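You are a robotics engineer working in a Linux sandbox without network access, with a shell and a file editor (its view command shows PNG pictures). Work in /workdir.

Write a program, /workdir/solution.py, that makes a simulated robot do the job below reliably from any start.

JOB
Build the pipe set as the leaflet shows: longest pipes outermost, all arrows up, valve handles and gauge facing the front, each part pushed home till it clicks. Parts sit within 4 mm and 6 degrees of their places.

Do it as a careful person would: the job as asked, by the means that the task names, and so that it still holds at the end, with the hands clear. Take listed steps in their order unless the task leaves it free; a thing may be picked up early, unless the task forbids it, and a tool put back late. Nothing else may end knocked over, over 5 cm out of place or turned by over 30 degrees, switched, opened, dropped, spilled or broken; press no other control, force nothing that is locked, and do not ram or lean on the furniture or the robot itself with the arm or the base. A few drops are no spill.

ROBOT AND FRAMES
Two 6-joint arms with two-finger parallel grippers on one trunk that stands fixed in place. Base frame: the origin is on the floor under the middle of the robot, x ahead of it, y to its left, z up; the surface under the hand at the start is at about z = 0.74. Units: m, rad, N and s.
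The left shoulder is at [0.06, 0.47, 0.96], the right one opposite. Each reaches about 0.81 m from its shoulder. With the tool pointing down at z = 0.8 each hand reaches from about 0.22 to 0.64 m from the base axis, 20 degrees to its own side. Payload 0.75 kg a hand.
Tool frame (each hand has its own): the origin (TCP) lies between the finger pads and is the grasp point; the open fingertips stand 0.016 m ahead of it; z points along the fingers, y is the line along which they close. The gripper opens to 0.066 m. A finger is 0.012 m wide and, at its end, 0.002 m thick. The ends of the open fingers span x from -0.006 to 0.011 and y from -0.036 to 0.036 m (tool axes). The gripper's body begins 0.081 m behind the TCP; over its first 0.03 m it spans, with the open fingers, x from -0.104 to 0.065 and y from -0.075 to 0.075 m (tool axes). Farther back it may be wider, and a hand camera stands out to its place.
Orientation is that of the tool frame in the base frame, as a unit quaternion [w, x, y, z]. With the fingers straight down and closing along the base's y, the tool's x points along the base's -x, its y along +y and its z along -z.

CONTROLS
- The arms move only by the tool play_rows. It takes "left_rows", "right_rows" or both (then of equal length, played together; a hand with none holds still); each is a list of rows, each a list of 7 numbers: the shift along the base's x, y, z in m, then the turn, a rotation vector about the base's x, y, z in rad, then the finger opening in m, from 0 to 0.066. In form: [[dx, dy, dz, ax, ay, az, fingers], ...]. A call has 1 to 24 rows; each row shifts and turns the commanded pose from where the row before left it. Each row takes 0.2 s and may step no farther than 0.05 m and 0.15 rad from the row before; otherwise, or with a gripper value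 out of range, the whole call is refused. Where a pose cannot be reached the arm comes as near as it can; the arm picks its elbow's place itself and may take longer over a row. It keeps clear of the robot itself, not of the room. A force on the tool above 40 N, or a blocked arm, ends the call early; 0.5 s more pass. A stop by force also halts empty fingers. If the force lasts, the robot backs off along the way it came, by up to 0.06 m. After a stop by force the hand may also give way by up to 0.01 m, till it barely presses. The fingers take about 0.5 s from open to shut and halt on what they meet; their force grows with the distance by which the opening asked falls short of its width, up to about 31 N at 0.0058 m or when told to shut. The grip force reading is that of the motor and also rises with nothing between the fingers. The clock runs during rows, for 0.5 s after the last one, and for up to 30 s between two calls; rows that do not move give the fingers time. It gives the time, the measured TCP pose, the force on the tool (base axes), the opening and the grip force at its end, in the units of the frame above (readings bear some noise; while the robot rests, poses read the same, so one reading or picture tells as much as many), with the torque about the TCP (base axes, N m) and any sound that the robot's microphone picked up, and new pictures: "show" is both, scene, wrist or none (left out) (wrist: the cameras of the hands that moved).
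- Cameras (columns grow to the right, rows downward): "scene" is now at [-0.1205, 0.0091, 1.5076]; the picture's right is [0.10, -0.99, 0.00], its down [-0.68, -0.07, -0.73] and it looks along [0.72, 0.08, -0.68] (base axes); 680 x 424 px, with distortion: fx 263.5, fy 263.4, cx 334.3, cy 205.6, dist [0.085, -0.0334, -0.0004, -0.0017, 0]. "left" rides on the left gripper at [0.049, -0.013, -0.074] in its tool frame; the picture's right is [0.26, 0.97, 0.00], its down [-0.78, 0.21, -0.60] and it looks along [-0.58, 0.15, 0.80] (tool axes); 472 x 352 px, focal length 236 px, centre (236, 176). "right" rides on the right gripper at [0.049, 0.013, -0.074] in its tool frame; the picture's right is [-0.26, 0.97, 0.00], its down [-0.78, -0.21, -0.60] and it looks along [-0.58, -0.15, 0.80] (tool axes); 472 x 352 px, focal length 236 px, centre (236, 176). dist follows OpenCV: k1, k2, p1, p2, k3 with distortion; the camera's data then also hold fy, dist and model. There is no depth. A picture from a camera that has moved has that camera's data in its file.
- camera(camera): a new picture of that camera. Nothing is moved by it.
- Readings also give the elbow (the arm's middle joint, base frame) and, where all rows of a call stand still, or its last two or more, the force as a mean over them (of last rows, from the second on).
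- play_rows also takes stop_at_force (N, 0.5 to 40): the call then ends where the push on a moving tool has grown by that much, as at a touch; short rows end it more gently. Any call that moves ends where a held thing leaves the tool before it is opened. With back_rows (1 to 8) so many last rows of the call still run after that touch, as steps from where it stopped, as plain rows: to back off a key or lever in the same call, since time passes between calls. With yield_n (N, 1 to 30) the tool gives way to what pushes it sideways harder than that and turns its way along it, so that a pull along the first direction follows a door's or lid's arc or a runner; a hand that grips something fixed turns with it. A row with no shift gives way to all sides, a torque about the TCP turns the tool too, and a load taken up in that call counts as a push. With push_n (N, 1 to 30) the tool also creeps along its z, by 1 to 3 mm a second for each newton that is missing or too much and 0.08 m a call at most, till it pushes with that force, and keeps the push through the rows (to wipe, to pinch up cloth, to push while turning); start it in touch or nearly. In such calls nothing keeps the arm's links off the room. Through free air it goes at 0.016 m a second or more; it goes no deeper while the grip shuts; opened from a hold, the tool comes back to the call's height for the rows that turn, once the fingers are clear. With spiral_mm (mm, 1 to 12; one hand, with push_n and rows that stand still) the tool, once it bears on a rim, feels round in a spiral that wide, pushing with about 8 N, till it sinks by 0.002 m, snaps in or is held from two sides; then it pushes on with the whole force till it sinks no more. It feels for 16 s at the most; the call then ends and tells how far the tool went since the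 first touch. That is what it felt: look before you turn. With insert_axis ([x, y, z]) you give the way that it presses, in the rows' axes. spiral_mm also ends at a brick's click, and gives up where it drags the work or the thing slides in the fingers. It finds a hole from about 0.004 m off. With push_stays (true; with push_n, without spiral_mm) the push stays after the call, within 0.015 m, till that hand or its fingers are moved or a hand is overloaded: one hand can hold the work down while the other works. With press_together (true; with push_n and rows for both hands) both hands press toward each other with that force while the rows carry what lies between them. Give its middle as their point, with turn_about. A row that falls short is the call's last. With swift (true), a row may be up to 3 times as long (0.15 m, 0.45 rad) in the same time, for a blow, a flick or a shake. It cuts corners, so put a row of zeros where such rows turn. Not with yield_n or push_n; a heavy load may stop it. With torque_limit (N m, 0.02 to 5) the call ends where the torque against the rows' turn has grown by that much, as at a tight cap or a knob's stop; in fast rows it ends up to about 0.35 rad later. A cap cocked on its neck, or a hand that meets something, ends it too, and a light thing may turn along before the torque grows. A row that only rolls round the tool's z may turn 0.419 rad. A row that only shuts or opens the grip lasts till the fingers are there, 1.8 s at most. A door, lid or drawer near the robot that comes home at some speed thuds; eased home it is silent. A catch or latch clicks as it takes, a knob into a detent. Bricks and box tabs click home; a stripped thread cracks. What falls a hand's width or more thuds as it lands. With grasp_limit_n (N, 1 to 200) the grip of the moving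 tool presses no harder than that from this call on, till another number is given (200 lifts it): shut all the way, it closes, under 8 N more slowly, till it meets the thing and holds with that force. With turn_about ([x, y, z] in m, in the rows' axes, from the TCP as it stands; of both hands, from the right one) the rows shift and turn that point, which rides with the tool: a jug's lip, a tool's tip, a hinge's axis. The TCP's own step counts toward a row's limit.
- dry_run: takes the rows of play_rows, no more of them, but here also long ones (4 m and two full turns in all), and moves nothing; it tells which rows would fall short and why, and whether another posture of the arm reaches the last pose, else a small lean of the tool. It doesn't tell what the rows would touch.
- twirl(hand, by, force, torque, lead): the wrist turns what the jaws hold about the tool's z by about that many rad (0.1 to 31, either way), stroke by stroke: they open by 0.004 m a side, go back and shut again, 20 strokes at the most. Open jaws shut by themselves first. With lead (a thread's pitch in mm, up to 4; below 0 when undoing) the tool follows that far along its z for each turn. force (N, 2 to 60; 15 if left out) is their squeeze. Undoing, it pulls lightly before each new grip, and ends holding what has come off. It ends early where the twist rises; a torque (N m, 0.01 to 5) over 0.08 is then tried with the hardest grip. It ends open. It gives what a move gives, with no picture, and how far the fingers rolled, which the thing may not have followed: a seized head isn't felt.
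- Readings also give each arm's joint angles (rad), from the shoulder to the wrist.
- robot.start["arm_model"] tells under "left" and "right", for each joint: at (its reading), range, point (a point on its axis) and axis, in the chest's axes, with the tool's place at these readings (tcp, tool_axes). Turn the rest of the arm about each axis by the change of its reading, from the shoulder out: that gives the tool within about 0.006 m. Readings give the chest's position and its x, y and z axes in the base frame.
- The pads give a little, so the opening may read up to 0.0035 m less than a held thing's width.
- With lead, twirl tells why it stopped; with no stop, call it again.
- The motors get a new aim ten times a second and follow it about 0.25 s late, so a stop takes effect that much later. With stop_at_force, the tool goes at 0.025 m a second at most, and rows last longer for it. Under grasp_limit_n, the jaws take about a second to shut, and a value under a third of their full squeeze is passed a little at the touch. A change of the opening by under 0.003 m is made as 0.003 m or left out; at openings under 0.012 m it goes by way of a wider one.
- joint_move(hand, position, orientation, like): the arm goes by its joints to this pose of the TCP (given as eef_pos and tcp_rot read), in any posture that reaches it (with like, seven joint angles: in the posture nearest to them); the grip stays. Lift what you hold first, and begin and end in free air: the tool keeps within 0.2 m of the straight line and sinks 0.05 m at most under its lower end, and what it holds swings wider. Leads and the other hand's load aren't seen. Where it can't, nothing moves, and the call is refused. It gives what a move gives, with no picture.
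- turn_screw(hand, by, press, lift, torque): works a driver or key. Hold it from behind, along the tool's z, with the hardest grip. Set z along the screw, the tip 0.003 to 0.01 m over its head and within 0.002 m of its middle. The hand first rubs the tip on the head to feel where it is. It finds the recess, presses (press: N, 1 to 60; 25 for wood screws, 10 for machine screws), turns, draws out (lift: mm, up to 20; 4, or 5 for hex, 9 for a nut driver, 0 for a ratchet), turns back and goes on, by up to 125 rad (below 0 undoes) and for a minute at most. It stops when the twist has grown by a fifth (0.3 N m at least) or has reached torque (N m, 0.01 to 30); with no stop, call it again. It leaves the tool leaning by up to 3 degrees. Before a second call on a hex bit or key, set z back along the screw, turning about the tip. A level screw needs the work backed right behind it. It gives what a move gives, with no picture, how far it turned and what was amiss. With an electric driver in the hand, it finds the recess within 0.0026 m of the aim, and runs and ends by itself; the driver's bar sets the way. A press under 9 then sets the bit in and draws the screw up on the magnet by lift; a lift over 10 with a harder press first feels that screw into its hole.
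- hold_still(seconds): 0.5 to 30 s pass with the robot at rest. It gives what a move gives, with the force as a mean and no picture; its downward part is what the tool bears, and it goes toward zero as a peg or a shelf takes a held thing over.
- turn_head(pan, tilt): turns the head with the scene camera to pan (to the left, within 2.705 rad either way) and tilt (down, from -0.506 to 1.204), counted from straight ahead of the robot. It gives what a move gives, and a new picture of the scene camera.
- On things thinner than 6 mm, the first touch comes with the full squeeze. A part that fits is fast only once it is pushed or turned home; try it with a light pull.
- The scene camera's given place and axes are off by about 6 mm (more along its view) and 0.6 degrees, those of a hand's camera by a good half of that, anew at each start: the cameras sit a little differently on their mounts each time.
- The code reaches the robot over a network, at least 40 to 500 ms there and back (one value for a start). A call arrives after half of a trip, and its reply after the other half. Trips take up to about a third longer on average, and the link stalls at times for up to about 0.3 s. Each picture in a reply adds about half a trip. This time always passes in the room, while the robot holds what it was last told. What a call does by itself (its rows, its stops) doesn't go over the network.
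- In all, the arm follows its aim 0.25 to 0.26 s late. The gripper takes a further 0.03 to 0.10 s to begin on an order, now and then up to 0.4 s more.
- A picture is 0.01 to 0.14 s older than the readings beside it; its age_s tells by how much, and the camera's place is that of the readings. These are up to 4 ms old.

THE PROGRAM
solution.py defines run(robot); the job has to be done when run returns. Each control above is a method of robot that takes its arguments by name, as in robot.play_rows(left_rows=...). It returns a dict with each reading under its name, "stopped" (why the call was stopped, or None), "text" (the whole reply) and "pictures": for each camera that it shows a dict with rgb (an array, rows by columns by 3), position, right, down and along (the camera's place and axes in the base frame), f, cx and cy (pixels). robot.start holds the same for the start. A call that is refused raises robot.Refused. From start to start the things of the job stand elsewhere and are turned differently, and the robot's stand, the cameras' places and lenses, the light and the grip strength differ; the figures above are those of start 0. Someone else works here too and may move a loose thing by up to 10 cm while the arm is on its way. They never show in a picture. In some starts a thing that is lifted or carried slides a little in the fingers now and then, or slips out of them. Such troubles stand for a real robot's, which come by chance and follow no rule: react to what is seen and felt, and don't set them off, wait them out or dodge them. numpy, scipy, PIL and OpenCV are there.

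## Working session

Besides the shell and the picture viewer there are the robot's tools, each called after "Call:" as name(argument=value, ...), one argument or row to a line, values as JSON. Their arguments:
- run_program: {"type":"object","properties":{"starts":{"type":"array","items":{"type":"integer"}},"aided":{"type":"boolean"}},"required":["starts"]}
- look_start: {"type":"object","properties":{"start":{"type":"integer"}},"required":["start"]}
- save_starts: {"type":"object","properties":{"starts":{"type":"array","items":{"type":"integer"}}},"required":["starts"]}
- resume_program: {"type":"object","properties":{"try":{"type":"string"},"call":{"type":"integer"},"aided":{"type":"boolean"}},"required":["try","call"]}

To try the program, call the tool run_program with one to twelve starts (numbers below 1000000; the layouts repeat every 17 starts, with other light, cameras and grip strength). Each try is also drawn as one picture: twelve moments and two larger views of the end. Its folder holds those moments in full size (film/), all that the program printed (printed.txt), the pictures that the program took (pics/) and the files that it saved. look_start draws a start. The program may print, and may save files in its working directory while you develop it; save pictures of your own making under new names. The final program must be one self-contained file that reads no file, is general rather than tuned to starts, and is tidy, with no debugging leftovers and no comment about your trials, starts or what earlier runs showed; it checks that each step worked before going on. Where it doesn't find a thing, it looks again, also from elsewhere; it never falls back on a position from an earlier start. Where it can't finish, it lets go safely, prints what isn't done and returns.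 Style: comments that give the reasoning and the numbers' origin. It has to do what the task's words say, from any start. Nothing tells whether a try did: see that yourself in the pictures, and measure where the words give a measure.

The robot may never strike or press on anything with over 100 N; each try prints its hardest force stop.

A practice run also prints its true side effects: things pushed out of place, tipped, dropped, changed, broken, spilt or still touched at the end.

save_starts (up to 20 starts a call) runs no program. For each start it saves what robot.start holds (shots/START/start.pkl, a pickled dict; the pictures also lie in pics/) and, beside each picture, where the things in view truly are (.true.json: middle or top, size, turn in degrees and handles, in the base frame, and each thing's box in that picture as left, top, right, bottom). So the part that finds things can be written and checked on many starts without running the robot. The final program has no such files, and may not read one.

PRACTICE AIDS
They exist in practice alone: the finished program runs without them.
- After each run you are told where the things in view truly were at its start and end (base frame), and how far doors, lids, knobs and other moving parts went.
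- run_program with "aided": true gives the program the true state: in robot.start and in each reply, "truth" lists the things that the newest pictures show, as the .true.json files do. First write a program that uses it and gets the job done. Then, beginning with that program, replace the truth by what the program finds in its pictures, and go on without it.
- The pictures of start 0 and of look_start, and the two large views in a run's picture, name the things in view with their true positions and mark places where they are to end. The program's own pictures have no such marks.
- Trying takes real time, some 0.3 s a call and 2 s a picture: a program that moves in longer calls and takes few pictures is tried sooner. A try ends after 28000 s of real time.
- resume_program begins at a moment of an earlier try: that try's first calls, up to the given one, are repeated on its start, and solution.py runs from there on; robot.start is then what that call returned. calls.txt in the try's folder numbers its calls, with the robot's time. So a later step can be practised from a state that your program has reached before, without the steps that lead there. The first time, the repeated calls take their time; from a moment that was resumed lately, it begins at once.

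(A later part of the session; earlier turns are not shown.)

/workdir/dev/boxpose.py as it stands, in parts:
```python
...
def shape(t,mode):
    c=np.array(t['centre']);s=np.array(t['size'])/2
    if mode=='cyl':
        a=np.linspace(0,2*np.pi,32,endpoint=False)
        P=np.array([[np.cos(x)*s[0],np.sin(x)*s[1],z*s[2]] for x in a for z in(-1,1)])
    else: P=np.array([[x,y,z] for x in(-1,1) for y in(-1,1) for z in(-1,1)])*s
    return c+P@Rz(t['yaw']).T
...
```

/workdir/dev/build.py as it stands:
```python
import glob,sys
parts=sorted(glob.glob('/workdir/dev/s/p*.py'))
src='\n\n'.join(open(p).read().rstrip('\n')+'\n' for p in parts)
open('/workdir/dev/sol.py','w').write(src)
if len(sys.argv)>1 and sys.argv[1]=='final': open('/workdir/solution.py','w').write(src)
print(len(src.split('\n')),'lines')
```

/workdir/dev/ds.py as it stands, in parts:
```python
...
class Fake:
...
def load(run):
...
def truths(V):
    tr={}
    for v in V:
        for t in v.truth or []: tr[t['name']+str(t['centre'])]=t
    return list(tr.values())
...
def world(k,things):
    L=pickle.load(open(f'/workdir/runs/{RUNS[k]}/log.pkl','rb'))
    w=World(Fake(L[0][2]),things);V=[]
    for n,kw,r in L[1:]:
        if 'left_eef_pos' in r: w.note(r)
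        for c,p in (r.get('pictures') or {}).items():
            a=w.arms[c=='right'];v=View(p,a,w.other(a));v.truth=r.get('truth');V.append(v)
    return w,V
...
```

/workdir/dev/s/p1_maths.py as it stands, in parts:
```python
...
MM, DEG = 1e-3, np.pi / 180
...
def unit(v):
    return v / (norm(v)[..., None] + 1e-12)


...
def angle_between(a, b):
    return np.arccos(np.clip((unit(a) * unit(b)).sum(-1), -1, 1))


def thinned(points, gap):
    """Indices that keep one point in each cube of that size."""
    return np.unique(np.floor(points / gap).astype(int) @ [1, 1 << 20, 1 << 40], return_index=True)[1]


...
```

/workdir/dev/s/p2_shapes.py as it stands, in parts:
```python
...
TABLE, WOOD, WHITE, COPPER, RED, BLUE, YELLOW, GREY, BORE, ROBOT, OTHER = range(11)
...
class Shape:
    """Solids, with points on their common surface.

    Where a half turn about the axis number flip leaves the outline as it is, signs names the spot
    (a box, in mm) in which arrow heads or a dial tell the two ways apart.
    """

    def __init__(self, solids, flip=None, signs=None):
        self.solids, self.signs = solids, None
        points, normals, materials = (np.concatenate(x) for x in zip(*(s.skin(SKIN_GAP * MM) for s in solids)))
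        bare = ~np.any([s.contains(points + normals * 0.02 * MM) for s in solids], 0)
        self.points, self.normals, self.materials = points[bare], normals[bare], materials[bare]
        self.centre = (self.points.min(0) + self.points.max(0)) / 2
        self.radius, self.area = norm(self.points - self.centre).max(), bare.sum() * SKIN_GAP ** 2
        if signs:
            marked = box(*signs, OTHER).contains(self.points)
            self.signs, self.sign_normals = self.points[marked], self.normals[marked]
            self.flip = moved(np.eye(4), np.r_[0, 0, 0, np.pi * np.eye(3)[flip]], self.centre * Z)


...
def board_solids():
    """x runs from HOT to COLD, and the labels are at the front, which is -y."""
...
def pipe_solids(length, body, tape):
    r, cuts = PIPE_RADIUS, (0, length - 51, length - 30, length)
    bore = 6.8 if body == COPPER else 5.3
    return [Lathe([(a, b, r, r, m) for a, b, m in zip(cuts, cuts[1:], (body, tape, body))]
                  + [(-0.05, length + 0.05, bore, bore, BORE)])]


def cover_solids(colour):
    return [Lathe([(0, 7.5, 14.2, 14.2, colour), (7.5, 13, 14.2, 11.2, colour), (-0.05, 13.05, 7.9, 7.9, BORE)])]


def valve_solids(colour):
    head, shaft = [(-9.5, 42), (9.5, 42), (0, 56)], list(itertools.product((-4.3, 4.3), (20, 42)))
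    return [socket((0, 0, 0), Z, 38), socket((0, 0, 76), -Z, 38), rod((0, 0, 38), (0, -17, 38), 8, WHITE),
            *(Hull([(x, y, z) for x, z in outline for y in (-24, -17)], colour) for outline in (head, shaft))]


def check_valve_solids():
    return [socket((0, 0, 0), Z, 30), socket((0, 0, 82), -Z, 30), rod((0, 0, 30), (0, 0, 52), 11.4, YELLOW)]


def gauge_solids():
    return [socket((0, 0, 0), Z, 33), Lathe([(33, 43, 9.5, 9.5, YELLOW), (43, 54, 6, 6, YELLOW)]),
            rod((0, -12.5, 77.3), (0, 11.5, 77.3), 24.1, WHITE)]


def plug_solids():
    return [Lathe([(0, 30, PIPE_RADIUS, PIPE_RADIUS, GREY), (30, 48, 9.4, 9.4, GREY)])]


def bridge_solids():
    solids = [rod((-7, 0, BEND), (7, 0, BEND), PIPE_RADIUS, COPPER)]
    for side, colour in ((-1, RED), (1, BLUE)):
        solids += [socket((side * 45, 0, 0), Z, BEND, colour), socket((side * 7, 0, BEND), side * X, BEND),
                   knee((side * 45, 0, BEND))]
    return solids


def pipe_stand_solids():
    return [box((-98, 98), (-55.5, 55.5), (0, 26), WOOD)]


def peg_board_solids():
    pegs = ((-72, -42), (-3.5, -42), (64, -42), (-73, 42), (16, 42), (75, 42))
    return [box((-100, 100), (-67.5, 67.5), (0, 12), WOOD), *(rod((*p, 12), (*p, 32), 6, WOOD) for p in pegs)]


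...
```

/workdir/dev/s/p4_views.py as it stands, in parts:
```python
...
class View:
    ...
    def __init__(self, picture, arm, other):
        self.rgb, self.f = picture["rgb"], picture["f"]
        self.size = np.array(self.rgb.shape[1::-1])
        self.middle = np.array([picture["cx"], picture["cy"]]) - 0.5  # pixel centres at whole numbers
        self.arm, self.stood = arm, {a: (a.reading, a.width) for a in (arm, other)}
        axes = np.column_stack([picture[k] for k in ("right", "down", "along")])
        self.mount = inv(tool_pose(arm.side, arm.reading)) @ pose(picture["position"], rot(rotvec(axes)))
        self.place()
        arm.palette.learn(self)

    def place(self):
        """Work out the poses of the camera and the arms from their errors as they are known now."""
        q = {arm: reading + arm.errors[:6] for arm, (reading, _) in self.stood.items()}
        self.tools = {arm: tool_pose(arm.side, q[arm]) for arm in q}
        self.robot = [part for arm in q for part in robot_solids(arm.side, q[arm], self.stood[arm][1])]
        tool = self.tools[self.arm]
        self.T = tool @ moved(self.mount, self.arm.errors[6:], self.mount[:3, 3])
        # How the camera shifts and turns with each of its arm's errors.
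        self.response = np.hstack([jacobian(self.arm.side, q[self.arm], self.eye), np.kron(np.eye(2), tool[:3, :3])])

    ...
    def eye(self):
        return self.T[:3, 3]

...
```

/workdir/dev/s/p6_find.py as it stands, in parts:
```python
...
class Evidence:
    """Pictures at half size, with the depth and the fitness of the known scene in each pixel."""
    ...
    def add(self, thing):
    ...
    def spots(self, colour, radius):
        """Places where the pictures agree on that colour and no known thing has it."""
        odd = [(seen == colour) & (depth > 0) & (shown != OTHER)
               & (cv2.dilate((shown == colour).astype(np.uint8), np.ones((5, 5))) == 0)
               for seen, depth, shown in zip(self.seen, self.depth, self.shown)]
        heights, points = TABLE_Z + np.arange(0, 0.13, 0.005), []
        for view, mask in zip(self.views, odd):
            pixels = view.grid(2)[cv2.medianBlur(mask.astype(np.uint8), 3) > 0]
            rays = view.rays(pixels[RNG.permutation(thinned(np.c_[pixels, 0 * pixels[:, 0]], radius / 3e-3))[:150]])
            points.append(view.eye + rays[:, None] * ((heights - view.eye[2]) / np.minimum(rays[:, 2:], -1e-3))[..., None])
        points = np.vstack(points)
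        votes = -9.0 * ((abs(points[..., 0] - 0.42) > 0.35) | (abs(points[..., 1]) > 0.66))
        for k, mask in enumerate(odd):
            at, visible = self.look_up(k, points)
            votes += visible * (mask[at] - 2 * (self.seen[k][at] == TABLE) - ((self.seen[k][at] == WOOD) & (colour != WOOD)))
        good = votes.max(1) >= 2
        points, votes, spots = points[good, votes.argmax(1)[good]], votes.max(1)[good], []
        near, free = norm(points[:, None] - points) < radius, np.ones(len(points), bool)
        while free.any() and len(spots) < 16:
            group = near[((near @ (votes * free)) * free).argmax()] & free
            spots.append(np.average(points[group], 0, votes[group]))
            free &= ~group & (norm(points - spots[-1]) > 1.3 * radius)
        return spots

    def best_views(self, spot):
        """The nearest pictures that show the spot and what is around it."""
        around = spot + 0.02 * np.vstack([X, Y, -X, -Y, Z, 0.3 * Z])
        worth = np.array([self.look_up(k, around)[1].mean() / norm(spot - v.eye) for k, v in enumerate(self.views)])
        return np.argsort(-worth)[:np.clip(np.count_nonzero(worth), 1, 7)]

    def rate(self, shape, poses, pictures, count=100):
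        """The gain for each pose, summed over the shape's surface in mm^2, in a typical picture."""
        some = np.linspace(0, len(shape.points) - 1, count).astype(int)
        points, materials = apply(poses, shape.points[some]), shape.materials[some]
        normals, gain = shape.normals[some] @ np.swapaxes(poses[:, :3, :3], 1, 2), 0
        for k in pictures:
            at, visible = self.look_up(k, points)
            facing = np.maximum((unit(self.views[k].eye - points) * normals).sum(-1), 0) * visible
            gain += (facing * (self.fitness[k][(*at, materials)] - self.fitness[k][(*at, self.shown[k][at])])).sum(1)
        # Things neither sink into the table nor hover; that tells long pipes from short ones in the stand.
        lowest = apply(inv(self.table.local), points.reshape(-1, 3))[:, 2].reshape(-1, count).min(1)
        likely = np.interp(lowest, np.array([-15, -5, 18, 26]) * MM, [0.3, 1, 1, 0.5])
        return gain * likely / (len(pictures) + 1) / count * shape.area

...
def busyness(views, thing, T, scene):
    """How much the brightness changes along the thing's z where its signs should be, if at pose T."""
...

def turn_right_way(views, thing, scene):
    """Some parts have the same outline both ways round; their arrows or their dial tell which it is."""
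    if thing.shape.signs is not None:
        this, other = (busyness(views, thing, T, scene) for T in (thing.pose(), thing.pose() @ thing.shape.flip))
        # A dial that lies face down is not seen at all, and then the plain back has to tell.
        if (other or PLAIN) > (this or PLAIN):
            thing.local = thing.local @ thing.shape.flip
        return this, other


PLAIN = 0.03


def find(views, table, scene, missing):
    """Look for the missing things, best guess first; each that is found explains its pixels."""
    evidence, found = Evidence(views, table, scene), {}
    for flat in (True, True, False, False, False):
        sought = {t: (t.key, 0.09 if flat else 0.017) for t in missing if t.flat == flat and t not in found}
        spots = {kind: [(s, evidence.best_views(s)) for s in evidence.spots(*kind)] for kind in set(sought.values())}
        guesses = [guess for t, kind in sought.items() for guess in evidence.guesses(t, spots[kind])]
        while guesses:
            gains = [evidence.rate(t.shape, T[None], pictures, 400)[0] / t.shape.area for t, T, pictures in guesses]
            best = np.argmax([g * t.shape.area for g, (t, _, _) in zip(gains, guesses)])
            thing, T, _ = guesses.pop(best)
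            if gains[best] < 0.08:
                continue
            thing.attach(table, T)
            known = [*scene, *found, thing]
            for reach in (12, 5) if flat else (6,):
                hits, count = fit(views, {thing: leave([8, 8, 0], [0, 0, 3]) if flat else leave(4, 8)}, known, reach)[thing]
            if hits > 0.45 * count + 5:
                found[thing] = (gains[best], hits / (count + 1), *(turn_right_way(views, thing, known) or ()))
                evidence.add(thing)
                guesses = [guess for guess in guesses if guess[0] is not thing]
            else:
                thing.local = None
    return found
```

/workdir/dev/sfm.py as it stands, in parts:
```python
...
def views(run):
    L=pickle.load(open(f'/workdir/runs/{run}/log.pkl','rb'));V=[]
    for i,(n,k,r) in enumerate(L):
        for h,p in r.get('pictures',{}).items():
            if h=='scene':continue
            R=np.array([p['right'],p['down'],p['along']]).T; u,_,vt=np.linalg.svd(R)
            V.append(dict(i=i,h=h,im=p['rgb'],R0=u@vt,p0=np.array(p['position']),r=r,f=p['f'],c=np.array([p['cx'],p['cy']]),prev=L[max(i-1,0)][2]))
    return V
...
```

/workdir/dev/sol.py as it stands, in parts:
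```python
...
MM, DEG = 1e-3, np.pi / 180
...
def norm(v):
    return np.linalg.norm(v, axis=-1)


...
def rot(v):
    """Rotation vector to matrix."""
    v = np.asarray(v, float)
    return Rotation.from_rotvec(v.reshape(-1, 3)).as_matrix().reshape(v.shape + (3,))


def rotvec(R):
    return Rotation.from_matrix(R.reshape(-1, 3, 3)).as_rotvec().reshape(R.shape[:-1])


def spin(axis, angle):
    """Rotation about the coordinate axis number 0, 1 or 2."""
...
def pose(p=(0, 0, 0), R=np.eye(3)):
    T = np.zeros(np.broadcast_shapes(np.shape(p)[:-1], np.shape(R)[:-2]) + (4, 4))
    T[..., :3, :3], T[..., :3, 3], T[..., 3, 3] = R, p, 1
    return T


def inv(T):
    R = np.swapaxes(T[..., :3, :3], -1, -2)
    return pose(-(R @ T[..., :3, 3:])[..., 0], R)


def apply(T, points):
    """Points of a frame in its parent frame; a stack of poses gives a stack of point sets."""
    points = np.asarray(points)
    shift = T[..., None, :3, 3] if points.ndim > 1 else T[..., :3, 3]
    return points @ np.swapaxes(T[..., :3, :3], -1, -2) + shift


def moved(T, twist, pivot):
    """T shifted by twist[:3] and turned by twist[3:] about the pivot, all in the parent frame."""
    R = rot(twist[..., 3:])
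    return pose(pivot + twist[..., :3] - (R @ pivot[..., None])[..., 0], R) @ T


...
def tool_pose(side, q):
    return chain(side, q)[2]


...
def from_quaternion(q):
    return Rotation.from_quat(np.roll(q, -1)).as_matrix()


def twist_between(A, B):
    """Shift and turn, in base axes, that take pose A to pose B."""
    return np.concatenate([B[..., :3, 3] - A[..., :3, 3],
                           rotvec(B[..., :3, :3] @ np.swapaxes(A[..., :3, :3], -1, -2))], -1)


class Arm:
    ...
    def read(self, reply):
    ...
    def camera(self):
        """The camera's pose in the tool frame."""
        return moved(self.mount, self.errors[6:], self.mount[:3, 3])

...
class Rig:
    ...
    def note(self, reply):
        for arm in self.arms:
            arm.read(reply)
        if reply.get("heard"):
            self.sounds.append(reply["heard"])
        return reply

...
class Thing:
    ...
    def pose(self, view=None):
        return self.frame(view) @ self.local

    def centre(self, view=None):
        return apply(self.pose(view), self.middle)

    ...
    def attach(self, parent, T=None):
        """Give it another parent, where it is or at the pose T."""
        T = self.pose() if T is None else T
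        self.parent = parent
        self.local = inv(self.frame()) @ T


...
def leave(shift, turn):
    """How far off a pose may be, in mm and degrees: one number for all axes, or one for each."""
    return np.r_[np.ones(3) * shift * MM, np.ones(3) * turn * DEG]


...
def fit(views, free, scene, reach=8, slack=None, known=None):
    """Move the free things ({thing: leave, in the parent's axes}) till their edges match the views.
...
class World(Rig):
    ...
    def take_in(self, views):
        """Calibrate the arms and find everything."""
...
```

View /workdir/v/a.png

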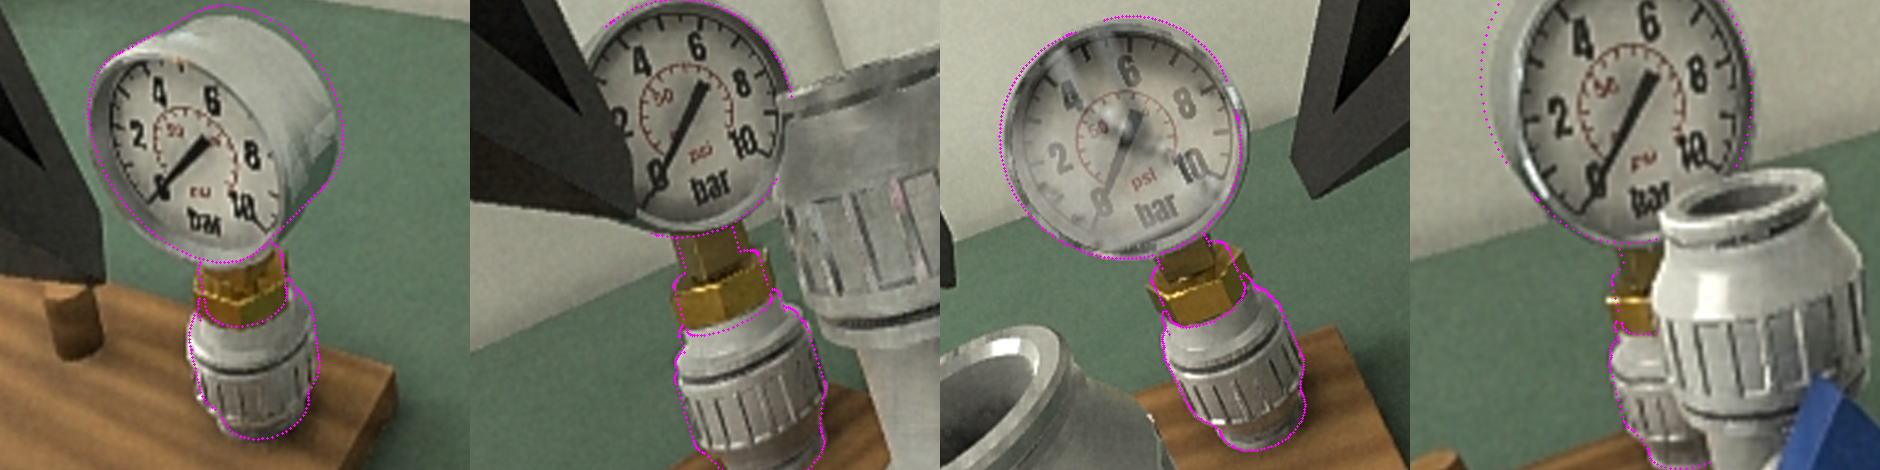

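```bash
cd /workdir/dev; cat > t14.py <<'E'
from t8 import *
L=pickle.load(open('/workdir/runs/016_start0/log.pkl','rb'))
w=World(Fake(L[0][2]),[])
for n,kw,r in L[1:]:
    if 'left_eef_pos' in r: w.note(r)
    for c,p in (r.get('pictures') or {}).items():
        a=w.arms[c=='right']
        if c=='left': continue
        T=pose(r[c+'_eef_pos'],from_quaternion(r[c+'_tcp_rot']))
        ax=np.column_stack([p[k] for k in ('right','down','along')]);C=pose(p['position'],rot(rotvec(ax)))
        print(c,(twist_between(a.mount,inv(T)@C)*1000).round(1),(twist_between(T,tool_pose(c,a.reading))*1000).round(1),a.reading.round(2),p.get('age_s'))
print({k:v for k,v in p.items() if k!='rgb'}); print(r.keys())
for n,kw,r in L[30:33]: print(r['text'])
E
python3 t14.py
```

```text
right [-0.7  0.1 -0.  -0.8  1.7 -1.1] [ 0.1  0.2  0.  -0.3  1.9  0.8] [ 0.8  -0.24  2.22 -0.27  1.06  1.27] 0.05
right [-0.1  0.4 -0.  -0.   1.7 -0.9] [ 0.2 -0.1 -0.  -1.1  1.1 -0.1] [-0.21 -0.5   2.43  0.22  1.02 -0.91] 0.034
right [ 0.2  0.6  0.1 -1.8  2.6 -0.5] [ 0.2  0.  -0.  -1.9  1.3  0.1] [ 0.04 -0.41  2.11 -0.26  1.42 -1.66] 0.027
right [ 0.   0.9  0.2 -2.3  1.6 -0.4] [ 0.1  0.1  0.  -1.3  1.7 -0.2] [ 0.15 -0.03  1.74 -0.26  1.44 -1.57] 0.039
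right [ 0.6  0.3 -0.  -2.1 -0.   0.2] [ 0.3 -0.   0.   1.3  2.1 -0.6] [ 0.2   0.06  1.66 -0.19  1.6  -0.84] 0.032
right [-0.6  0.1 -0.1  0.5  1.9 -0.7] [ 0.1  0.1 -0.1  0.8  1.5 -0.4] [0.34 0.22 1.43 0.16 1.69 0.69] 0.049
right [-0.5 -0.  -0.1 -1.6  1.3 -0.5] [ 0.1  0.   0.  -0.6  0.6  0.4] [ 0.68  0.19  1.47 -0.23  1.22  0.73] 0.024
right [ 0.2  0.4  0.3 -0.9  1.2  0.2] [ 0.1  0.2 -0.   0.5  0.4 -0.4] [ 0.8   0.64  0.76 -0.01  1.91 -0.07] 0.025
right [-0.2  0.2 -0.3 -1.5  2.6  0. ] [ 0.1 -0.  -0.   0.1  1.7 -0.8] [0.9  0.56 1.01 0.13 1.8  0.56] 0.031
right [-0.6  0.4 -0.3 -0.8  1.9 -0.1] [0.2 0.1 0.  1.3 0.5 0.1] [0.82 0.76 0.53 0.27 1.91 1.43] 0.027
right [-0.5  0.5 -0.2  1.4  3.   0.8] [ 0.1  0.1 -0.1 -2.7  1.4 -0.2] [ 1.06  0.15  1.77 -0.22  1.04  0.89] 0.043
right [-0.2  0.2 -0.  -0.2  1.1  0.3] [ 0.1  0.  -0.1  0.1  0.9  0.9] [0.58 0.13 1.56 0.1  1.69 0.41] 0.033
right [-0.8  0.1 -0.1 -1.8  0.1 -0.4] [ 0.1 -0.  -0.1  0.1 -0.1 -0.2] [ 0.51  0.48  2.24 -2.49  0.6   2.61] 0.038
right [-1.1  0.9  0.5 -1.5  2.3 -0.2] [ 0.1 -0.  -0.1  1.6  1.   0. ] [ 0.74  0.97  1.1  -0.68  1.56  2.28] 0.053
right [-0.   0.7 -0.6 -2.9  0.7  0.6] [ 0.2  0.1 -0.1 -0.4  0.4  0.8] [-0.1   0.7   1.48  0.77  1.31 -2.45] 0.031
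right [-0.1  0.4 -0.3 -0.1  1.4 -0.8] [ 0.1  0.  -0.  -0.5 -0.4  0.8] [-0.19  0.53  1.57  0.62  0.83 -1.4 ] 0.039
right [-0.8  0.3  0.3 -1.9  0.3  0.9] [ 0.1  0.  -0.1 -0.9 -0.4  0.2] [ 0.24  0.48  2.15 -2.29  0.64  2.84] 0.055
right [-0.9  0.2 -0.4 -0.9  1.7  0.4] [ 0.1  0.  -0.  -0.5  1.   0.3] [-0.14  0.57  1.8   1.42  0.61 -1.63] 0.055
right [-0.7  0.5 -0.2  0.1  2.2 -1.1] [ 0.1  0.2 -0.1 -2.3  2.  -0.4] [ 1.03  0.43  2.01 -0.75  0.72  1.76] 0.034
right [ 0.1  1.1 -0.3 -2.1  0.9 -0.2] [ 0.1  0.1 -0.1 -1.2  0.4  0.3] [ 0.62  0.51  1.99  0.8   0.74 -2.27] 0.023
right [-0.5  1.5  0.1 -3.1  0.9 -0.2] [ 0.2  0.1 -0.2 -1.4  0.4  2.6] [ 0.72  0.89  1.14  0.18  1.7  -2.63] 0.04
right [-0.5  0.2  0.5 -0.9  1.2 -0.5] [ 0.2  0.1 -0.1 -0.1  0.7 -1. ] [ 1.07  0.34  2.51 -1.57  0.69  2.42] 0.026
right [-0.7  0.1 -0.1 -0.4  2.4 -0.3] [ 0.2 -0.  -0.1  0.1  2.3  0.8] [ 0.1   0.38  2.04  0.27  0.47 -0.1 ] 0.041
right [-0.5  0.4 -0.4 -2.2  1.2  0.4] [ 0.1  0.2 -0.   0.2  0.3  0.3] [ 0.84  0.27  2.29  2.62  0.89 -2.82] 0.028
{'position': array([0.276, 0.137, 0.948]), 'right': array([ 0.925,  0.338, -0.174]), 'down': array([0.072, 0.292, 0.954]), 'along': array([ 0.373, -0.895,  0.246]), 'f': 236.0, 'cx': 236.0, 'cy': 176.0, 'age_s': 0.046}
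dict_keys(['stopped', 'text', 'left hand would fall short', 'pictures'])
time_s: 102.7
left_eef_pos: [0.3246, 0.3775, 1.0379]
left_tcp_rot: [0.124, 0.251, 0.96, 0.006]
left_ft_force: [3.6, -2.0, 1.3]
left_mean force: [4.05, -2.3, 1.44]
left_torque: [0.0, 0.08, 0.08]
left_gripper_width: 0.066
left_gripper_force: 0.1
left_joint angles: [0.365, -0.417, 0.0, 2.077, -0.044, 1.237, -0.138]
left_elbow: [-0.003, 0.4942, 1.2581]
right_eef_pos: [0.4981, -0.3018, 0.8115]
right_tcp_rot: [0.463, -0.134, 0.876, -0.031]
right_ft_force: [-5.9, -1.9, 4.9]
right_mean force: [-5.8, -2.08, 5.21]
right_torque: [-0.05, 0.2, 0.12]
right_gripper_width: 0.066
right_gripper_force: 0.0
right_joint angles: [0.511, 0.48, 0.0, 2.238, -2.491, 0.597, 2.615]
right_elbow: [0.2268, -0.376, 1.199]
right joints allow a turn about the tool's z of: [0.349, -5.585]
chest position: [-0.0001, 0.0002, 0.9601]
chest axes: [[1.0, 0.0, 0.0], [0.0, 1.0, 0.0], [0.0, 0.0, 1.0]]
head pan, tilt: [0.105, 0.754]
time_s: 108.0
left_eef_pos: [0.3244, 0.3776, 1.0377]
left_tcp_rot: [0.123, 0.251, 0.96, 0.007]
left_ft_force: [3.3, -1.3, 1.3]
left_torque: [-0.01, 0.06, 0.03]
left_gripper_width: 0.066
left_gripper_force: 0.0
left_joint angles: [0.365, -0.417, 0.0, 2.079, -0.044, 1.236, -0.138]
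left_elbow: [-0.003, 0.4942, 1.2581]
right_eef_pos: [0.5589, -0.314, 0.9046]
right_tcp_rot: [0.531, 0.314, 0.776, -0.131]
right_ft_force: [-7.1, -5.1, 2.9]
right_torque: [0.08, -0.09, 0.07]
right_gripper_width: 0.066
right_gripper_force: 0.1
right_joint angles: [0.644, 0.565, 0.0, 1.716, -1.426, 1.082, 2.325]
right_elbow: [0.2289, -0.3431, 1.181]
right joints allow a turn about the tool's z of: [0.698, -5.236]
chest position: [-0.0001, 0.0002, 0.9601]
chest axes: [[1.0, 0.0, 0.0], [0.0, 1.0, 0.0], [0.0, 0.0, 1.0]]
head pan, tilt: [0.105, 0.754]
time_s: 111.6
left_eef_pos: [0.3243, 0.3778, 1.0378]
left_tcp_rot: [0.123, 0.251, 0.96, 0.007]
left_ft_force: [2.9, -1.7, 1.1]
left_torque: [-0.04, 0.06, 0.09]
left_gripper_width: 0.066
left_gripper_force: 0.1
left_joint angles: [0.365, -0.419, 0.0, 2.079, -0.044, 1.236, -0.138]
left_elbow: [-0.003, 0.4942, 1.2581]
right_eef_pos: [0.4937, -0.2449, 0.801]
right_tcp_rot: [0.31, 0.575, 0.715, -0.248]
right_ft_force: [-9.8, -9.1, 3.8]
right_torque: [-0.08, 0.17, 0.0]
right_gripper_width: 0.066
right_gripper_force: 0.0
right_joint angles: [0.74, 0.969, 0.0, 1.098, -0.682, 1.564, 2.276]
right_elbow: [0.268, -0.281, 1.081]
right joints allow a turn about the tool's z of: [0.698, -5.236]
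chest position: [-0.0001, 0.0002, 0.9601]
chest axes: [[1.0, 0.0, 0.0], [0.0, 1.0, 0.0], [0.0, 0.0, 1.0]]
head pan, tilt: [0.105, 0.754]
```

```bash
cd /workdir/dev; python3 - <<'E'
def sub(p,a,b):
    s=open(p).read(); assert a in s,(p,a); open(p,'w').write(s.replace(a,b))
sub('s/p4_views.py','''        axes = np.column_stack([picture[k] for k in ("right", "down", "along")])
        self.mount = inv(tool_pose(arm.side, arm.reading)) @ pose(picture["position"], rot(rotvec(axes)))
''','')
sub('s/p4_views.py','''        self.T = tool @ moved(self.mount, self.arm.errors[6:], self.mount[:3, 3])
''','''        self.T = tool @ self.arm.camera()  # finer than the picture's own data, which are rounded to 1 mm
''')
sub('s/p2_shapes.py','''    Where a half turn about the axis number flip leaves the outline as it is, signs names the spot
    (a box, in mm) in which arrow heads or a dial tell the two ways apart.
    """

    def __init__(self, solids, flip=None, signs=None):
        self.solids, self.signs = solids, None
''','''    Twins are the turns (rotation vectors) after which it looks much the same. Where the first of
    them leaves the outline just as it is, signs names the spot (a box, in mm) in which arrow
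    heads or a dial tell the two ways apart.
    """

    def __init__(self, solids, twins=(np.pi * Y,), signs=None):
        self.solids, self.signs = solids, None
''')
sub('s/p2_shapes.py','''        if signs:
            marked''','''        self.twins = [moved(np.eye(4), np.r_[0, 0, 0, turn], self.centre * Z) for turn in twins]
        if signs:
            marked''')
sub('s/p2_shapes.py','''            self.flip = moved(np.eye(4), np.r_[0, 0, 0, np.pi * np.eye(3)[flip]], self.centre * Z)
''','''            self.flip = self.twins.pop(0)
''')
s=open('s/p6_find.py').read()
s=s[:s.index('def turn_right_way')]+'''def turn_right_way(views, thing, scene):
    """Some parts have the same outline both ways round; their arrows or their dial tell which it is."""
    if thing.shape.signs is not None:
        this, other = (busyness(views, thing, T, scene) for T in (thing.pose(), thing.pose() @ thing.shape.flip))
        # A dial that lies face down is not seen at all, and then the plain back has to tell.
        if (other or PLAIN) > (this or PLAIN):
            thing.local = thing.local @ thing.shape.flip
        return this, other


PLAIN = 0.03


def best_twin(views, thing, scene, reach=6):
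    """Fit the thing as it is and as each of its twins, and keep the best. Returns its support."""
    first, tried = thing.local, []
    for twin in (np.eye(4), *thing.shape.twins):
        thing.local = first @ twin
        share = support(fit(views, {thing: leave([8, 8, 0], [0, 0, 3]) if thing.flat else leave(4, 8)}, scene, reach)[thing])
        tried.append((share - 0.15 * (thing.pose()[2, 2] < -0.9), thing.local))  # things seldom stand on their heads
    share, thing.local = max(tried, key=lambda t: t[0])
    return share


def support(tally):
    """The share of a thing's edges that were found; a few points alone don't count for much."""
    return tally[0] / (tally[1] + 12)


def find(views, table, scene, missing):
    """Look for the missing things, best guess first; each that is found explains its pixels."""
    evidence, found = Evidence(views, table, scene), {}
    for flat in (True, True, False, False, False):
        sought = {t: (t.key, 0.09 if flat else 0.017) for t in missing if t.flat == flat and t not in found}
        spots = {kind: [(s, evidence.best_views(s)) for s in evidence.spots(*kind)] for kind in set(sought.values())}
        guesses = [guess for t, kind in sought.items() for guess in evidence.guesses(t, spots[kind])]
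        while guesses:
            gains = [evidence.rate(t.shape, T[None], pictures, 400)[0] / t.shape.area for t, T, pictures in guesses]
            best = np.argmax([g * t.shape.area for g, (t, _, _) in zip(gains, guesses)])
            thing, T, pictures = guesses.pop(best)
            if gains[best] < 0.08:
                continue
            thing.attach(table, T)
            known, near = [*scene, *found, thing], [views[k] for k in pictures]
            best_twin(near, thing, known, 12 if flat else 6)
            share = support(fit(views, {thing: leave([4, 4, 0], [0, 0, 2]) if flat else leave(2, 4)}, known, 4)[thing])
            if share > 0.42:
                found[thing] = (gains[best], share, *(turn_right_way(views, thing, known) or ()))
                evidence.add(thing)
                guesses = [guess for guess in guesses if guess[0] is not thing]
            else:
                print('   reject',thing.name,thing.centre(),round(gains[best],2),round(share,2)) if gains[best]>.2 else 0
                thing.local = None
    return found
'''
open('s/p6_find.py','w').write(s)
E
python3 build.py
cat > t8.py <<'E'
from ds import *
import time
def make():
    P=lambda L,*a:Shape(pipe_solids(L,*a),signs=((-9,9),(-9,9),(L-39.5,L-33)) if L<90 else None)
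    return [Thing('riser board',Shape(board_solids(),()),WOOD,True,True),Thing('stand',Shape(pipe_stand_solids(),()),WOOD,True,True),Thing('pegs',Shape(peg_board_solids(),[np.pi*Z]),WOOD,True,True),
    Thing('red taped copper pipe',P(94,COPPER,RED),RED),Thing('blue taped copper pipe',P(82,COPPER,BLUE),BLUE),Thing('long copper pipe',P(118,COPPER,RED),RED),Thing('long plastic pipe',P(118,WHITE,BLUE),BLUE),
    Thing('red taped plastic pipe',P(82,WHITE,RED),RED),Thing('blue taped plastic pipe',P(94,WHITE,BLUE),BLUE),
    *[Thing(n+' collet cover',Shape(cover_solids(c)),c) for n,c in (('red',RED),('blue',BLUE))*2],
    *[Thing(n+' service valve',Shape(valve_solids(c)),c,True) for n,c in (('red',RED),('blue',BLUE))],
    Thing('check valve',Shape(check_valve_solids(),signs=((-13,13),(-13,13),(42,49))),YELLOW),Thing('push-on gauge',Shape(gauge_solids(),[a*DEG*Z for a in (180,-60,-30,30,60,90)],((-15,15),(-14,-12),(62,92))),YELLOW,True),Thing('grey blanking plug',Shape(plug_solids()),GREY),Thing('test link',Shape(bridge_solids(),()),RED,True)]
if __name__=='__main__':
  for k in map(int,sys.argv[1:]):
    S=make();w,V=world(k,S);t=time.process_time()
    F=w.take_in(V);tr=truths(V);print('start',k,round(time.process_time()-t),'s')
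    b=[t for t in tr if 'board' in t['name']][0];A=pose([*b['centre'][:2],.74],spin(2,b['yaw']*DEG))@inv(S[0].pose())
    for s in S:
        if s.local is None: print('  MISSING',s.name);continue
        if s.flat: continue
        T=A@s.pose();c=apply(T,s.shape.centre);cand=[t for t in tr if t['name']==s.name];e='';tilt=np.degrees(np.arccos(T[2,2]));bad=False
        if cand:
            t=min(cand,key=lambda t:norm(c-t['centre']));d=(c-t['centre'])*1000;e=f"{d.round(0)} tilt {tilt:.0f}/{t['tilt']}";bad=norm(d)>9 or abs(tilt-t['tilt'])>6
            if s.front or t['tilt']>30:
                y=np.degrees(np.arctan2(T[1,0],T[0,0]));e+=f" yaw {y:.0f}/{t['yaw']}"
                if s.front and abs((y-t['yaw']+180)%360-180)>6: bad=True
        if bad or len(sys.argv)==2 or F[s][1]<.52: print(f'  {"BAD" if bad else "   "} {s.name:24s}',np.round([x or 0 for x in F[s]],3),e)
    pickle.dump(([s.pose() if s.local is not None else None for s in S],w.table.local,w.strange,[a.errors for a in w.arms]),open(f'cache/found{k}.pkl','wb'))
E
export OMP_NUM_THREADS=1; (python3 t8.py 0 1 2 3 4 5 6 7 8 > cache/o1.txt 2>&1 & python3 t8.py 9 10 11 12 13 14 15 16 > cache/o2.txt 2>&1; wait); cat cache/o1.txt cache/o2.txt
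```

```text
1394 lines
start 0 27 s
      grey blanking plug       [0.653 0.489] [1. 0. 0.] tilt 87/85 yaw 150/173.0
start 1 26 s
  BAD red collet cover         [0.898 0.579] [ 2.  1. -3.] tilt 137/0
  MISSING blue service valve
  BAD push-on gauge            [0.28  0.645 0.    0.   ] [-1. -0. -3.] tilt 3/0 yaw 84/-96.0
      grey blanking plug       [0.636 0.445] [-0.  1. -0.] tilt 84/85 yaw -11/76.0
   reject grey blanking plug [0.558 0.291 0.743] 0.56 0.4
start 2 25 s
  BAD red collet cover         [0.846 0.507] [ 2.  1. -2.] tilt 130/0
  BAD grey blanking plug       [0.547 0.455] [1. 2. 4.] tilt 104/85 yaw 145/-60.0
start 3 25 s
  BAD blue collet cover        [0.917 0.544] [ 2.  1. -2.] tilt 137/0
  BAD blue service valve       [0.557 0.663] [ 0. -1.  2.] tilt 72/73 yaw -76/-113.0
start 4 26 s
      grey blanking plug       [0.59  0.442] [-5. -1.  1.] tilt 83/85 yaw -71/19.0
   reject long plastic pipe [ 0.506 -0.115  0.759] 0.26 0.39
   reject red taped copper pipe [0.475 0.074 0.767] 0.32 0.27
   reject long copper pipe [0.484 0.01  0.761] 0.25 0.29
   reject red taped copper pipe [0.486 0.09  0.757] 0.3 0.25
   reject blue collet cover [ 0.51  -0.17   0.761] 0.66 0.34
   reject red taped copper pipe [0.487 0.02  0.76 ] 0.3 0.24
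   reject red taped copper pipe [0.48  0.047 0.759] 0.28 0.34
   reject long copper pipe [0.478 0.069 0.772] 0.22 0.19
   reject long copper pipe [0.478 0.055 0.762] 0.22 0.31
   reject long copper pipe [0.491 0.079 0.756] 0.21 0.23
   reject blue collet cover [ 0.498 -0.07   0.762] 0.54 0.35
   reject red taped plastic pipe [0.494 0.03  0.756] 0.23 0.32
   reject blue collet cover [ 0.499 -0.07   0.761] 0.42 0.19
start 5 30 s
  BAD red taped copper pipe    [0.225 0.65 ] [  50. -815.    2.] tilt 0/0
  BAD blue taped copper pipe   [0.227 0.621 0.061 0.049] [ 124. -631.    2.] tilt 0/0
  BAD long copper pipe         [0.145 0.571] [-106. -861.    2.] tilt 1/0
  BAD long plastic pipe        [0.193 0.548] [ -69. -768.    2.] tilt 1/0
  BAD red taped plastic pipe   [0.251 0.625 0.038 0.043] [ -31. -675.    3.] tilt 179/0
  BAD blue taped plastic pipe  [0.32 0.45] [  36. -377.  -35.] tilt 85/0
  BAD red collet cover         [0.753 0.739] [342. 310.  -0.] tilt 2/0
  BAD blue collet cover        [0.784 0.734] [409. 174.  -0.] tilt 2/0
  BAD red collet cover         [0.754 0.749] [270. 131.   0.] tilt 2/0
  BAD blue collet cover        [0.749 0.688] [461. 134.  -0.] tilt 2/0
  BAD red service valve        [0.782 0.723] [225. 536.   0.] tilt 72/73 yaw -17/163.0
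  BAD blue service valve       [0.444 0.812] [227. 842.  -0.] tilt 1/0 yaw 78/-102.0
  BAD check valve              [0.442 0.831 0.122 0.06 ] [190. 711.  -1.] tilt 1/0
  BAD push-on gauge            [0.43  0.656 0.058 0.   ] [ 60. 899.  -0.] tilt 3/0 yaw 79/-102.0
  BAD grey blanking plug       [0.598 0.494] [ 448. -137.   -0.] tilt 86/85 yaw 92/3.0
start 6 27 s
  BAD blue collet cover        [0.783 0.654] [-1.  1. -3.] tilt 164/0
  MISSING push-on gauge
      grey blanking plug       [0.604 0.513] [ 1.  0. -1.] tilt 82/85 yaw 107/129.0
   reject grey blanking plug [0.463 0.653 0.77 ] 0.36 0.12
   reject grey blanking plug [0.463 0.654 0.759] 0.33 0.12
   reject grey blanking plug [0.464 0.652 0.77 ] 0.33 0.12
   reject grey blanking plug [0.569 0.414 0.75 ] 0.31 0.33
   reject grey blanking plug [0.464 0.656 0.762] 0.27 0.14
   reject grey blanking plug [0.57  0.414 0.748] 0.38 0.37
   reject grey blanking plug [0.458 0.65  0.771] 0.36 0.15
   reject grey blanking plug [0.458 0.658 0.768] 0.34 0.09
   reject grey blanking plug [0.464 0.657 0.765] 0.33 0.14
   reject grey blanking plug [0.462 0.651 0.762] 0.3 0.13
   reject grey blanking plug [0.569 0.414 0.752] 0.38 0.29
   reject grey blanking plug [0.464 0.653 0.77 ] 0.36 0.12
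   reject grey blanking plug [0.467 0.66  0.758] 0.31 0.18
   reject grey blanking plug [0.454 0.653 0.77 ] 0.3 0.12
   reject grey blanking plug [0.465 0.656 0.761] 0.3 0.12
start 7 28 s
  MISSING long plastic pipe
  BAD blue collet cover        [0.857 0.477] [-0.  1. -1.] tilt 131/0
  BAD red collet cover         [0.802 0.591] [ 1. -0. -2.] tilt 127/0
  MISSING grey blanking plug
   reject grey blanking plug [0.457 0.65  0.769] 0.69 0.2
start 8 25 s
  BAD red collet cover         [0.901 0.484] [ 3. -0. -2.] tilt 127/0
start 9 25 s
  BAD long plastic pipe        [0.11  0.733] [-76.  28. -22.] tilt 1/0
  BAD blue taped plastic pipe  [0.272 0.68 ] [ 78. -24.  26.] tilt 1/0
  BAD red collet cover         [0.971 0.61 ] [ 1.  0. -2.] tilt 133/0
  BAD blue collet cover        [0.904 0.543] [ 2.  1. -3.] tilt 140/0
      grey blanking plug       [0.653 0.463] [0. 2. 1.] tilt 87/85 yaw 16/106.0
   reject grey blanking plug [0.584 0.331 0.749] 0.54 0.3
   reject grey blanking plug [0.584 0.33  0.747] 0.5 0.31
   reject grey blanking plug [0.584 0.331 0.745] 0.48 0.32
   reject grey blanking plug [0.469 0.657 0.759] 0.24 0.14
   reject grey blanking plug [0.47  0.667 0.756] 0.23 0.17
   reject grey blanking plug [0.584 0.331 0.749] 0.52 0.31
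   reject grey blanking plug [0.583 0.33  0.746] 0.48 0.33
   reject grey blanking plug [0.465 0.665 0.762] 0.22 0.2
   reject grey blanking plug [0.469 0.665 0.756] 0.22 0.14
start 10 26 s
  BAD red collet cover         [0.913 0.488] [ 1. -1. -1.] tilt 128/0
  MISSING grey blanking plug
   reject grey blanking plug [0.468 0.651 0.769] 0.76 0.22
   reject grey blanking plug [0.47  0.653 0.759] 0.74 0.18
   reject grey blanking plug [0.474 0.666 0.746] 0.69 0.18
   reject grey blanking plug [0.47  0.655 0.767] 0.65 0.12
start 11 26 s
  BAD blue collet cover        [0.894 0.549] [ 1.  0. -3.] tilt 128/0
start 12 26 s
  MISSING red taped plastic pipe
  BAD blue collet cover        [0.816 0.577] [ 2.  0. -3.] tilt 133/0
  BAD grey blanking plug       [0.535 0.428] [0. 2. 2.] tilt 102/85 yaw -170/-144.0
   reject pegs [0.469 0.268 0.756] 0.76 0.41
start 13 27 s
  BAD blue collet cover        [0.927 0.432] [ 1. -0. -2.] tilt 130/0
   reject grey blanking plug [0.428 0.6   0.771] 0.57 0.26
   reject grey blanking plug [0.431 0.615 0.752] 0.56 0.23
   reject grey blanking plug [0.429 0.607 0.773] 0.53 0.17
   reject grey blanking plug [0.428 0.6   0.773] 0.58 0.27
   reject grey blanking plug [0.431 0.616 0.75 ] 0.54 0.2
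   reject grey blanking plug [0.428 0.606 0.775] 0.53 0.16
   reject grey blanking plug [0.431 0.617 0.747] 0.49 0.24
   reject grey blanking plug [0.434 0.62  0.774] 0.46 0.21
   reject grey blanking plug [0.427 0.617 0.767] 0.43 0.16
   reject grey blanking plug [0.428 0.6   0.773] 0.58 0.26
   reject grey blanking plug [0.431 0.615 0.753] 0.56 0.22
   reject grey blanking plug [0.428 0.607 0.772] 0.51 0.14
   reject grey blanking plug [0.436 0.622 0.777] 0.48 0.21
   reject grey blanking plug [0.43  0.615 0.752] 0.46 0.17
   reject grey blanking plug [0.433 0.621 0.774] 0.37 0.17
start 14 27 s
  BAD blue collet cover        [0.912 0.512] [ 2. -1. -2.] tilt 135/0
  MISSING grey blanking plug
start 15 25 s
  BAD blue collet cover        [0.929 0.541] [ 2.  1. -3.] tilt 137/0
  BAD blue collet cover        [0.933 0.518] [ 4.  1. -3.] tilt 134/0
      grey blanking plug       [0.696 0.486] [-1.  1. -0.] tilt 88/85 yaw 98/-108.0
start 16 24 s
  BAD blue collet cover        [0.881 0.58 ] [ 1. -1. -3.] tilt 139/0
      grey blanking plug       [0.511 0.509] [-2.  1.  1.] tilt 88/85 yaw 108/-163.0
```

```bash
cd /workdir/dev; cat > ed.py <<'E'
def sub(p,a,b,n=1):
    p='/workdir/dev/'+p;s=open(p).read(); assert s.count(a)>=1,(p,a); assert n!=1 or s.count(a)==1,(p,a,s.count(a)); open(p,'w').write(s.replace(a,b))
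def cut(p,a,b,new):
    """Replace from the start of a up to the start of b (None: the end)."""
    p='/workdir/dev/'+p;s=open(p).read();i=s.index(a);j=s.index(b,i+1) if b else len(s);open(p,'w').write(s[:i]+new+s[j:])
E
python3 - <<'E'
from ed import *
sub('s/p1_maths.py','''def thinned(''','''def turn_between(a, b):
    """The least turn, as a rotation vector, that takes direction a to b."""
    return unit(np.cross(a, b)) * angle_between(a, b)[..., None]


def thinned(''')
cut('s/p6_find.py','def best_twin','def support','''def best_twin(views, thing, scene, reach=6):
    """Fit the thing as it is and as each of its twins, and keep the best."""
    first, tried = thing.local, []
    for twin in (np.eye(4), *thing.shape.twins):
        T = first @ twin
        # What is not lying stands straight, and seldom on its head.
        up = np.sign(T[2, 2]) * (abs(T[2, 2]) > 0.55)
        thing.local = moved(T, np.r_[0, 0, 0, turn_between(T[:3, 2], up * Z)], apply(T, thing.middle))
        freedom = leave([8, 8, 0], [0, 0, 3]) if thing.flat else leave(4, [1, 1, 10] if up else 8)
        tried.append((support(fit(views, {thing: freedom}, scene, reach)[thing]) + 0.1 * up, thing.local))
    thing.local = max(tried, key=lambda t: t[0])[1]


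''')
cut('s/p6_find.py','def find(',None,'''def find(views, table, scene, missing):
    """Look for the missing things, best guess first; each that is found explains its pixels."""
    evidence, found, refuted = Evidence(views, table, scene), {}, {t: [np.zeros(3)] for t in missing}
    for flat in (True, True, False, False, False):
        sought = {t: (t.key, 0.09 if flat else 0.017) for t in missing if t.flat == flat and t not in found}
        spots = {kind: [(s, evidence.best_views(s)) for s in evidence.spots(*kind)] for kind in set(sought.values())}
        guesses = [guess for t, kind in sought.items() for guess in evidence.guesses(
            t, [spot for spot in spots[kind] if (norm(refuted[t] - spot[0]) < 0.03).sum() < 3])]
        while guesses:
            gains = [evidence.rate(t.shape, T[None], pictures, 400)[0] / t.shape.area for t, T, pictures in guesses]
            best = np.argmax([g * t.shape.area for g, (t, _, _) in zip(gains, guesses)])
            thing, T, pictures = guesses.pop(best)
            if gains[best] < 0.06:
                continue
            thing.attach(table, T)
            known = [*scene, *found, thing]
            best_twin([views[k] for k in pictures], thing, known, 12 if flat else 6)
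            share = support(fit(views, {thing: leave([4, 4, 0], [0, 0, 2]) if flat else leave(2, 2)}, known, 4)[thing])
            # Things neither sink into the table nor hover; that tells long pipes from short ones in the stand.
            lowest = apply(thing.local, thing.shape.points)[:, 2].min()
            if share > 0.42 and -8 * MM < lowest < 24 * MM:
                found[thing] = (gains[best], share, *(turn_right_way(views, thing, known) or ()))
                evidence.add(thing)
                guesses = [guess for guess in guesses if guess[0] is not thing]
            else:
                print('   reject',thing.name,thing.centre(),round(gains[best],2),round(share,2),round(lowest*1000)) if share>.36 else 0
                refuted[thing].append(thing.centre())
                thing.local = None
    return found
''')
sub('s/p6_find.py','''        # Things neither sink into the table nor hover; that tells long pipes from short ones in the stand.
        lowest = apply(inv(self.table''','''        lowest = apply(inv(self.table''')
sub('s/p6_find.py','abs(points[..., 1]) > 0.66','abs(points[..., 1]) > 0.64')
sub('t8.py',"Shape(board_solids(),())","Shape(board_solids(),[np.pi*Z])")
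E
python3 build.py
export OMP_NUM_THREADS=1; (python3 t8.py 0 1 2 3 4 5 6 7 8 > cache/o1.txt 2>&1 & python3 t8.py 9 10 11 12 13 14 15 16 > cache/o2.txt 2>&1; wait); cat cache/o1.txt cache/o2.txt
```

```text
1404 lines
start 0 25 s
      grey blanking plug       [0.653 0.485] [1. 1. 0.] tilt 86/85 yaw 150/173.0
   reject red collet cover [ 0.524 -0.177  0.743] 0.9 0.58 -8
   reject red collet cover [ 0.524 -0.177  0.744] 0.8 0.53 -8
   reject blue service valve [0.541 0.198 0.757] 0.15 0.41 -3
   reject blue service valve [0.54  0.206 0.756] 0.14 0.39 -4
start 1 26 s
  MISSING blue service valve
  BAD push-on gauge            [0.28  0.646 0.    0.   ] [-1. -0. -3.] tilt 3/0 yaw 84/-96.0
      grey blanking plug       [0.636 0.445] [-0.  1.  0.] tilt 84/85 yaw -11/76.0
   reject red collet cover [0.562 0.056 0.74 ] 0.84 0.5 -8
   reject red collet cover [0.563 0.057 0.74 ] 0.83 0.46 -9
start 2 25 s
      grey blanking plug       [0.59  0.438] [1. 1. 0.] tilt 89/85 yaw 142/-60.0
   reject blue collet cover [0.612 0.065 0.746] 0.87 0.46 -9
   reject blue collet cover [0.615 0.067 0.745] 0.86 0.45 -8
start 3 24 s
  BAD blue service valve       [0.553 0.672] [ 0. -1.  1.] tilt 108/73 yaw 80/-113.0
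start 4 25 s
      grey blanking plug       [0.539 0.445] [-5. -1.  0.] tilt 83/85 yaw -70/19.0
start 5 25 s
  BAD red taped plastic pipe   [0.245 0.621 0.038 0.044] [-1.  1.  3.] tilt 179/0
  BAD push-on gauge            [0.402 0.617 0.    0.061] [-1.  0. -0.] tilt 3/0 yaw -95/-102.0
      grey blanking plug       [0.624 0.497] [ 0. -0.  0.] tilt 86/85 yaw -88/3.0
start 6 26 s
  MISSING push-on gauge
      grey blanking plug       [0.642 0.518] [ 1.  0. -1.] tilt 83/85 yaw 107/129.0
   reject grey blanking plug [0.57  0.414 0.749] 0.34 0.38 0
start 7 25 s
  BAD blue collet cover        [0.802 0.553] [ 0. -0. -1.] tilt 123/0
  MISSING grey blanking plug
start 8 25 s
  BAD red collet cover         [0.915 0.502] [ 2. -0. -2.] tilt 127/0
      grey blanking plug       [0.698 0.512] [-0.  1.  0.] tilt 86/85 yaw 156/-114.0
   reject blue taped plastic pipe [0.497 0.443 0.817] 0.27 0.71 31
start 9 24 s
  BAD red collet cover         [0.971 0.604] [ 1.  0. -2.] tilt 130/0
  BAD blue collet cover        [0.904 0.537] [ 2.  1. -3.] tilt 137/0
      grey blanking plug       [0.653 0.461] [0. 2. 1.] tilt 87/85 yaw 16/106.0
start 10 25 s
  BAD red collet cover         [0.907 0.503] [ 1. -1. -1.] tilt 122/0
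  MISSING grey blanking plug
   reject blue collet cover [0.578 0.277 0.742] 0.9 0.55 -8
start 11 25 s
  BAD blue collet cover        [0.807 0.515] [ 1. -0. -2.] tilt 119/0
   reject blue taped plastic pipe [0.509 0.434 0.817] 0.25 0.69 31
start 12 25 s
  MISSING red taped plastic pipe
  BAD blue collet cover        [0.805 0.57 ] [ 2.  1. -3.] tilt 130/0
  BAD red service valve        [0.664 0.679] [-1.  1.  1.] tilt 72/108 yaw -101/102.0
      grey blanking plug       [0.542 0.455] [0. 2. 1.] tilt 90/85 yaw -167/-144.0
   reject blue collet cover [0.599 0.131 0.744] 0.94 0.46 -8
   reject blue collet cover [0.599 0.132 0.744] 0.93 0.45 -8
   reject blue collet cover [0.448 0.096 0.745] 0.82 0.51 -8
start 13 26 s
  BAD blue collet cover        [0.77  0.527] [-0. -0. -2.] tilt 122/0
start 14 27 s
  BAD blue collet cover        [0.899 0.485] [ 2. -1. -1.] tilt 125/0
  MISSING grey blanking plug
   reject blue collet cover [0.563 0.082 0.737] 0.91 0.53 -9
   reject blue collet cover [ 0.605 -0.114  0.739] 0.9 0.5 -8
   reject blue collet cover [0.563 0.083 0.738] 0.9 0.54 -9
   reject blue collet cover [ 0.604 -0.114  0.739] 0.89 0.45 -8
start 15 25 s
      grey blanking plug       [0.688 0.455] [-1.  1. -0.] tilt 88/85 yaw 97/-108.0
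start 16 24 s
  BAD blue collet cover        [0.833 0.517] [ 1. -0. -2.] tilt 115/0
  BAD blue service valve       [0.575 0.67 ] [ 0. -1.  3.] tilt 108/108 yaw -108/-55.0
      grey blanking plug       [0.523 0.505] [-2.  1.  0.] tilt 88/85 yaw 108/-163.0
```

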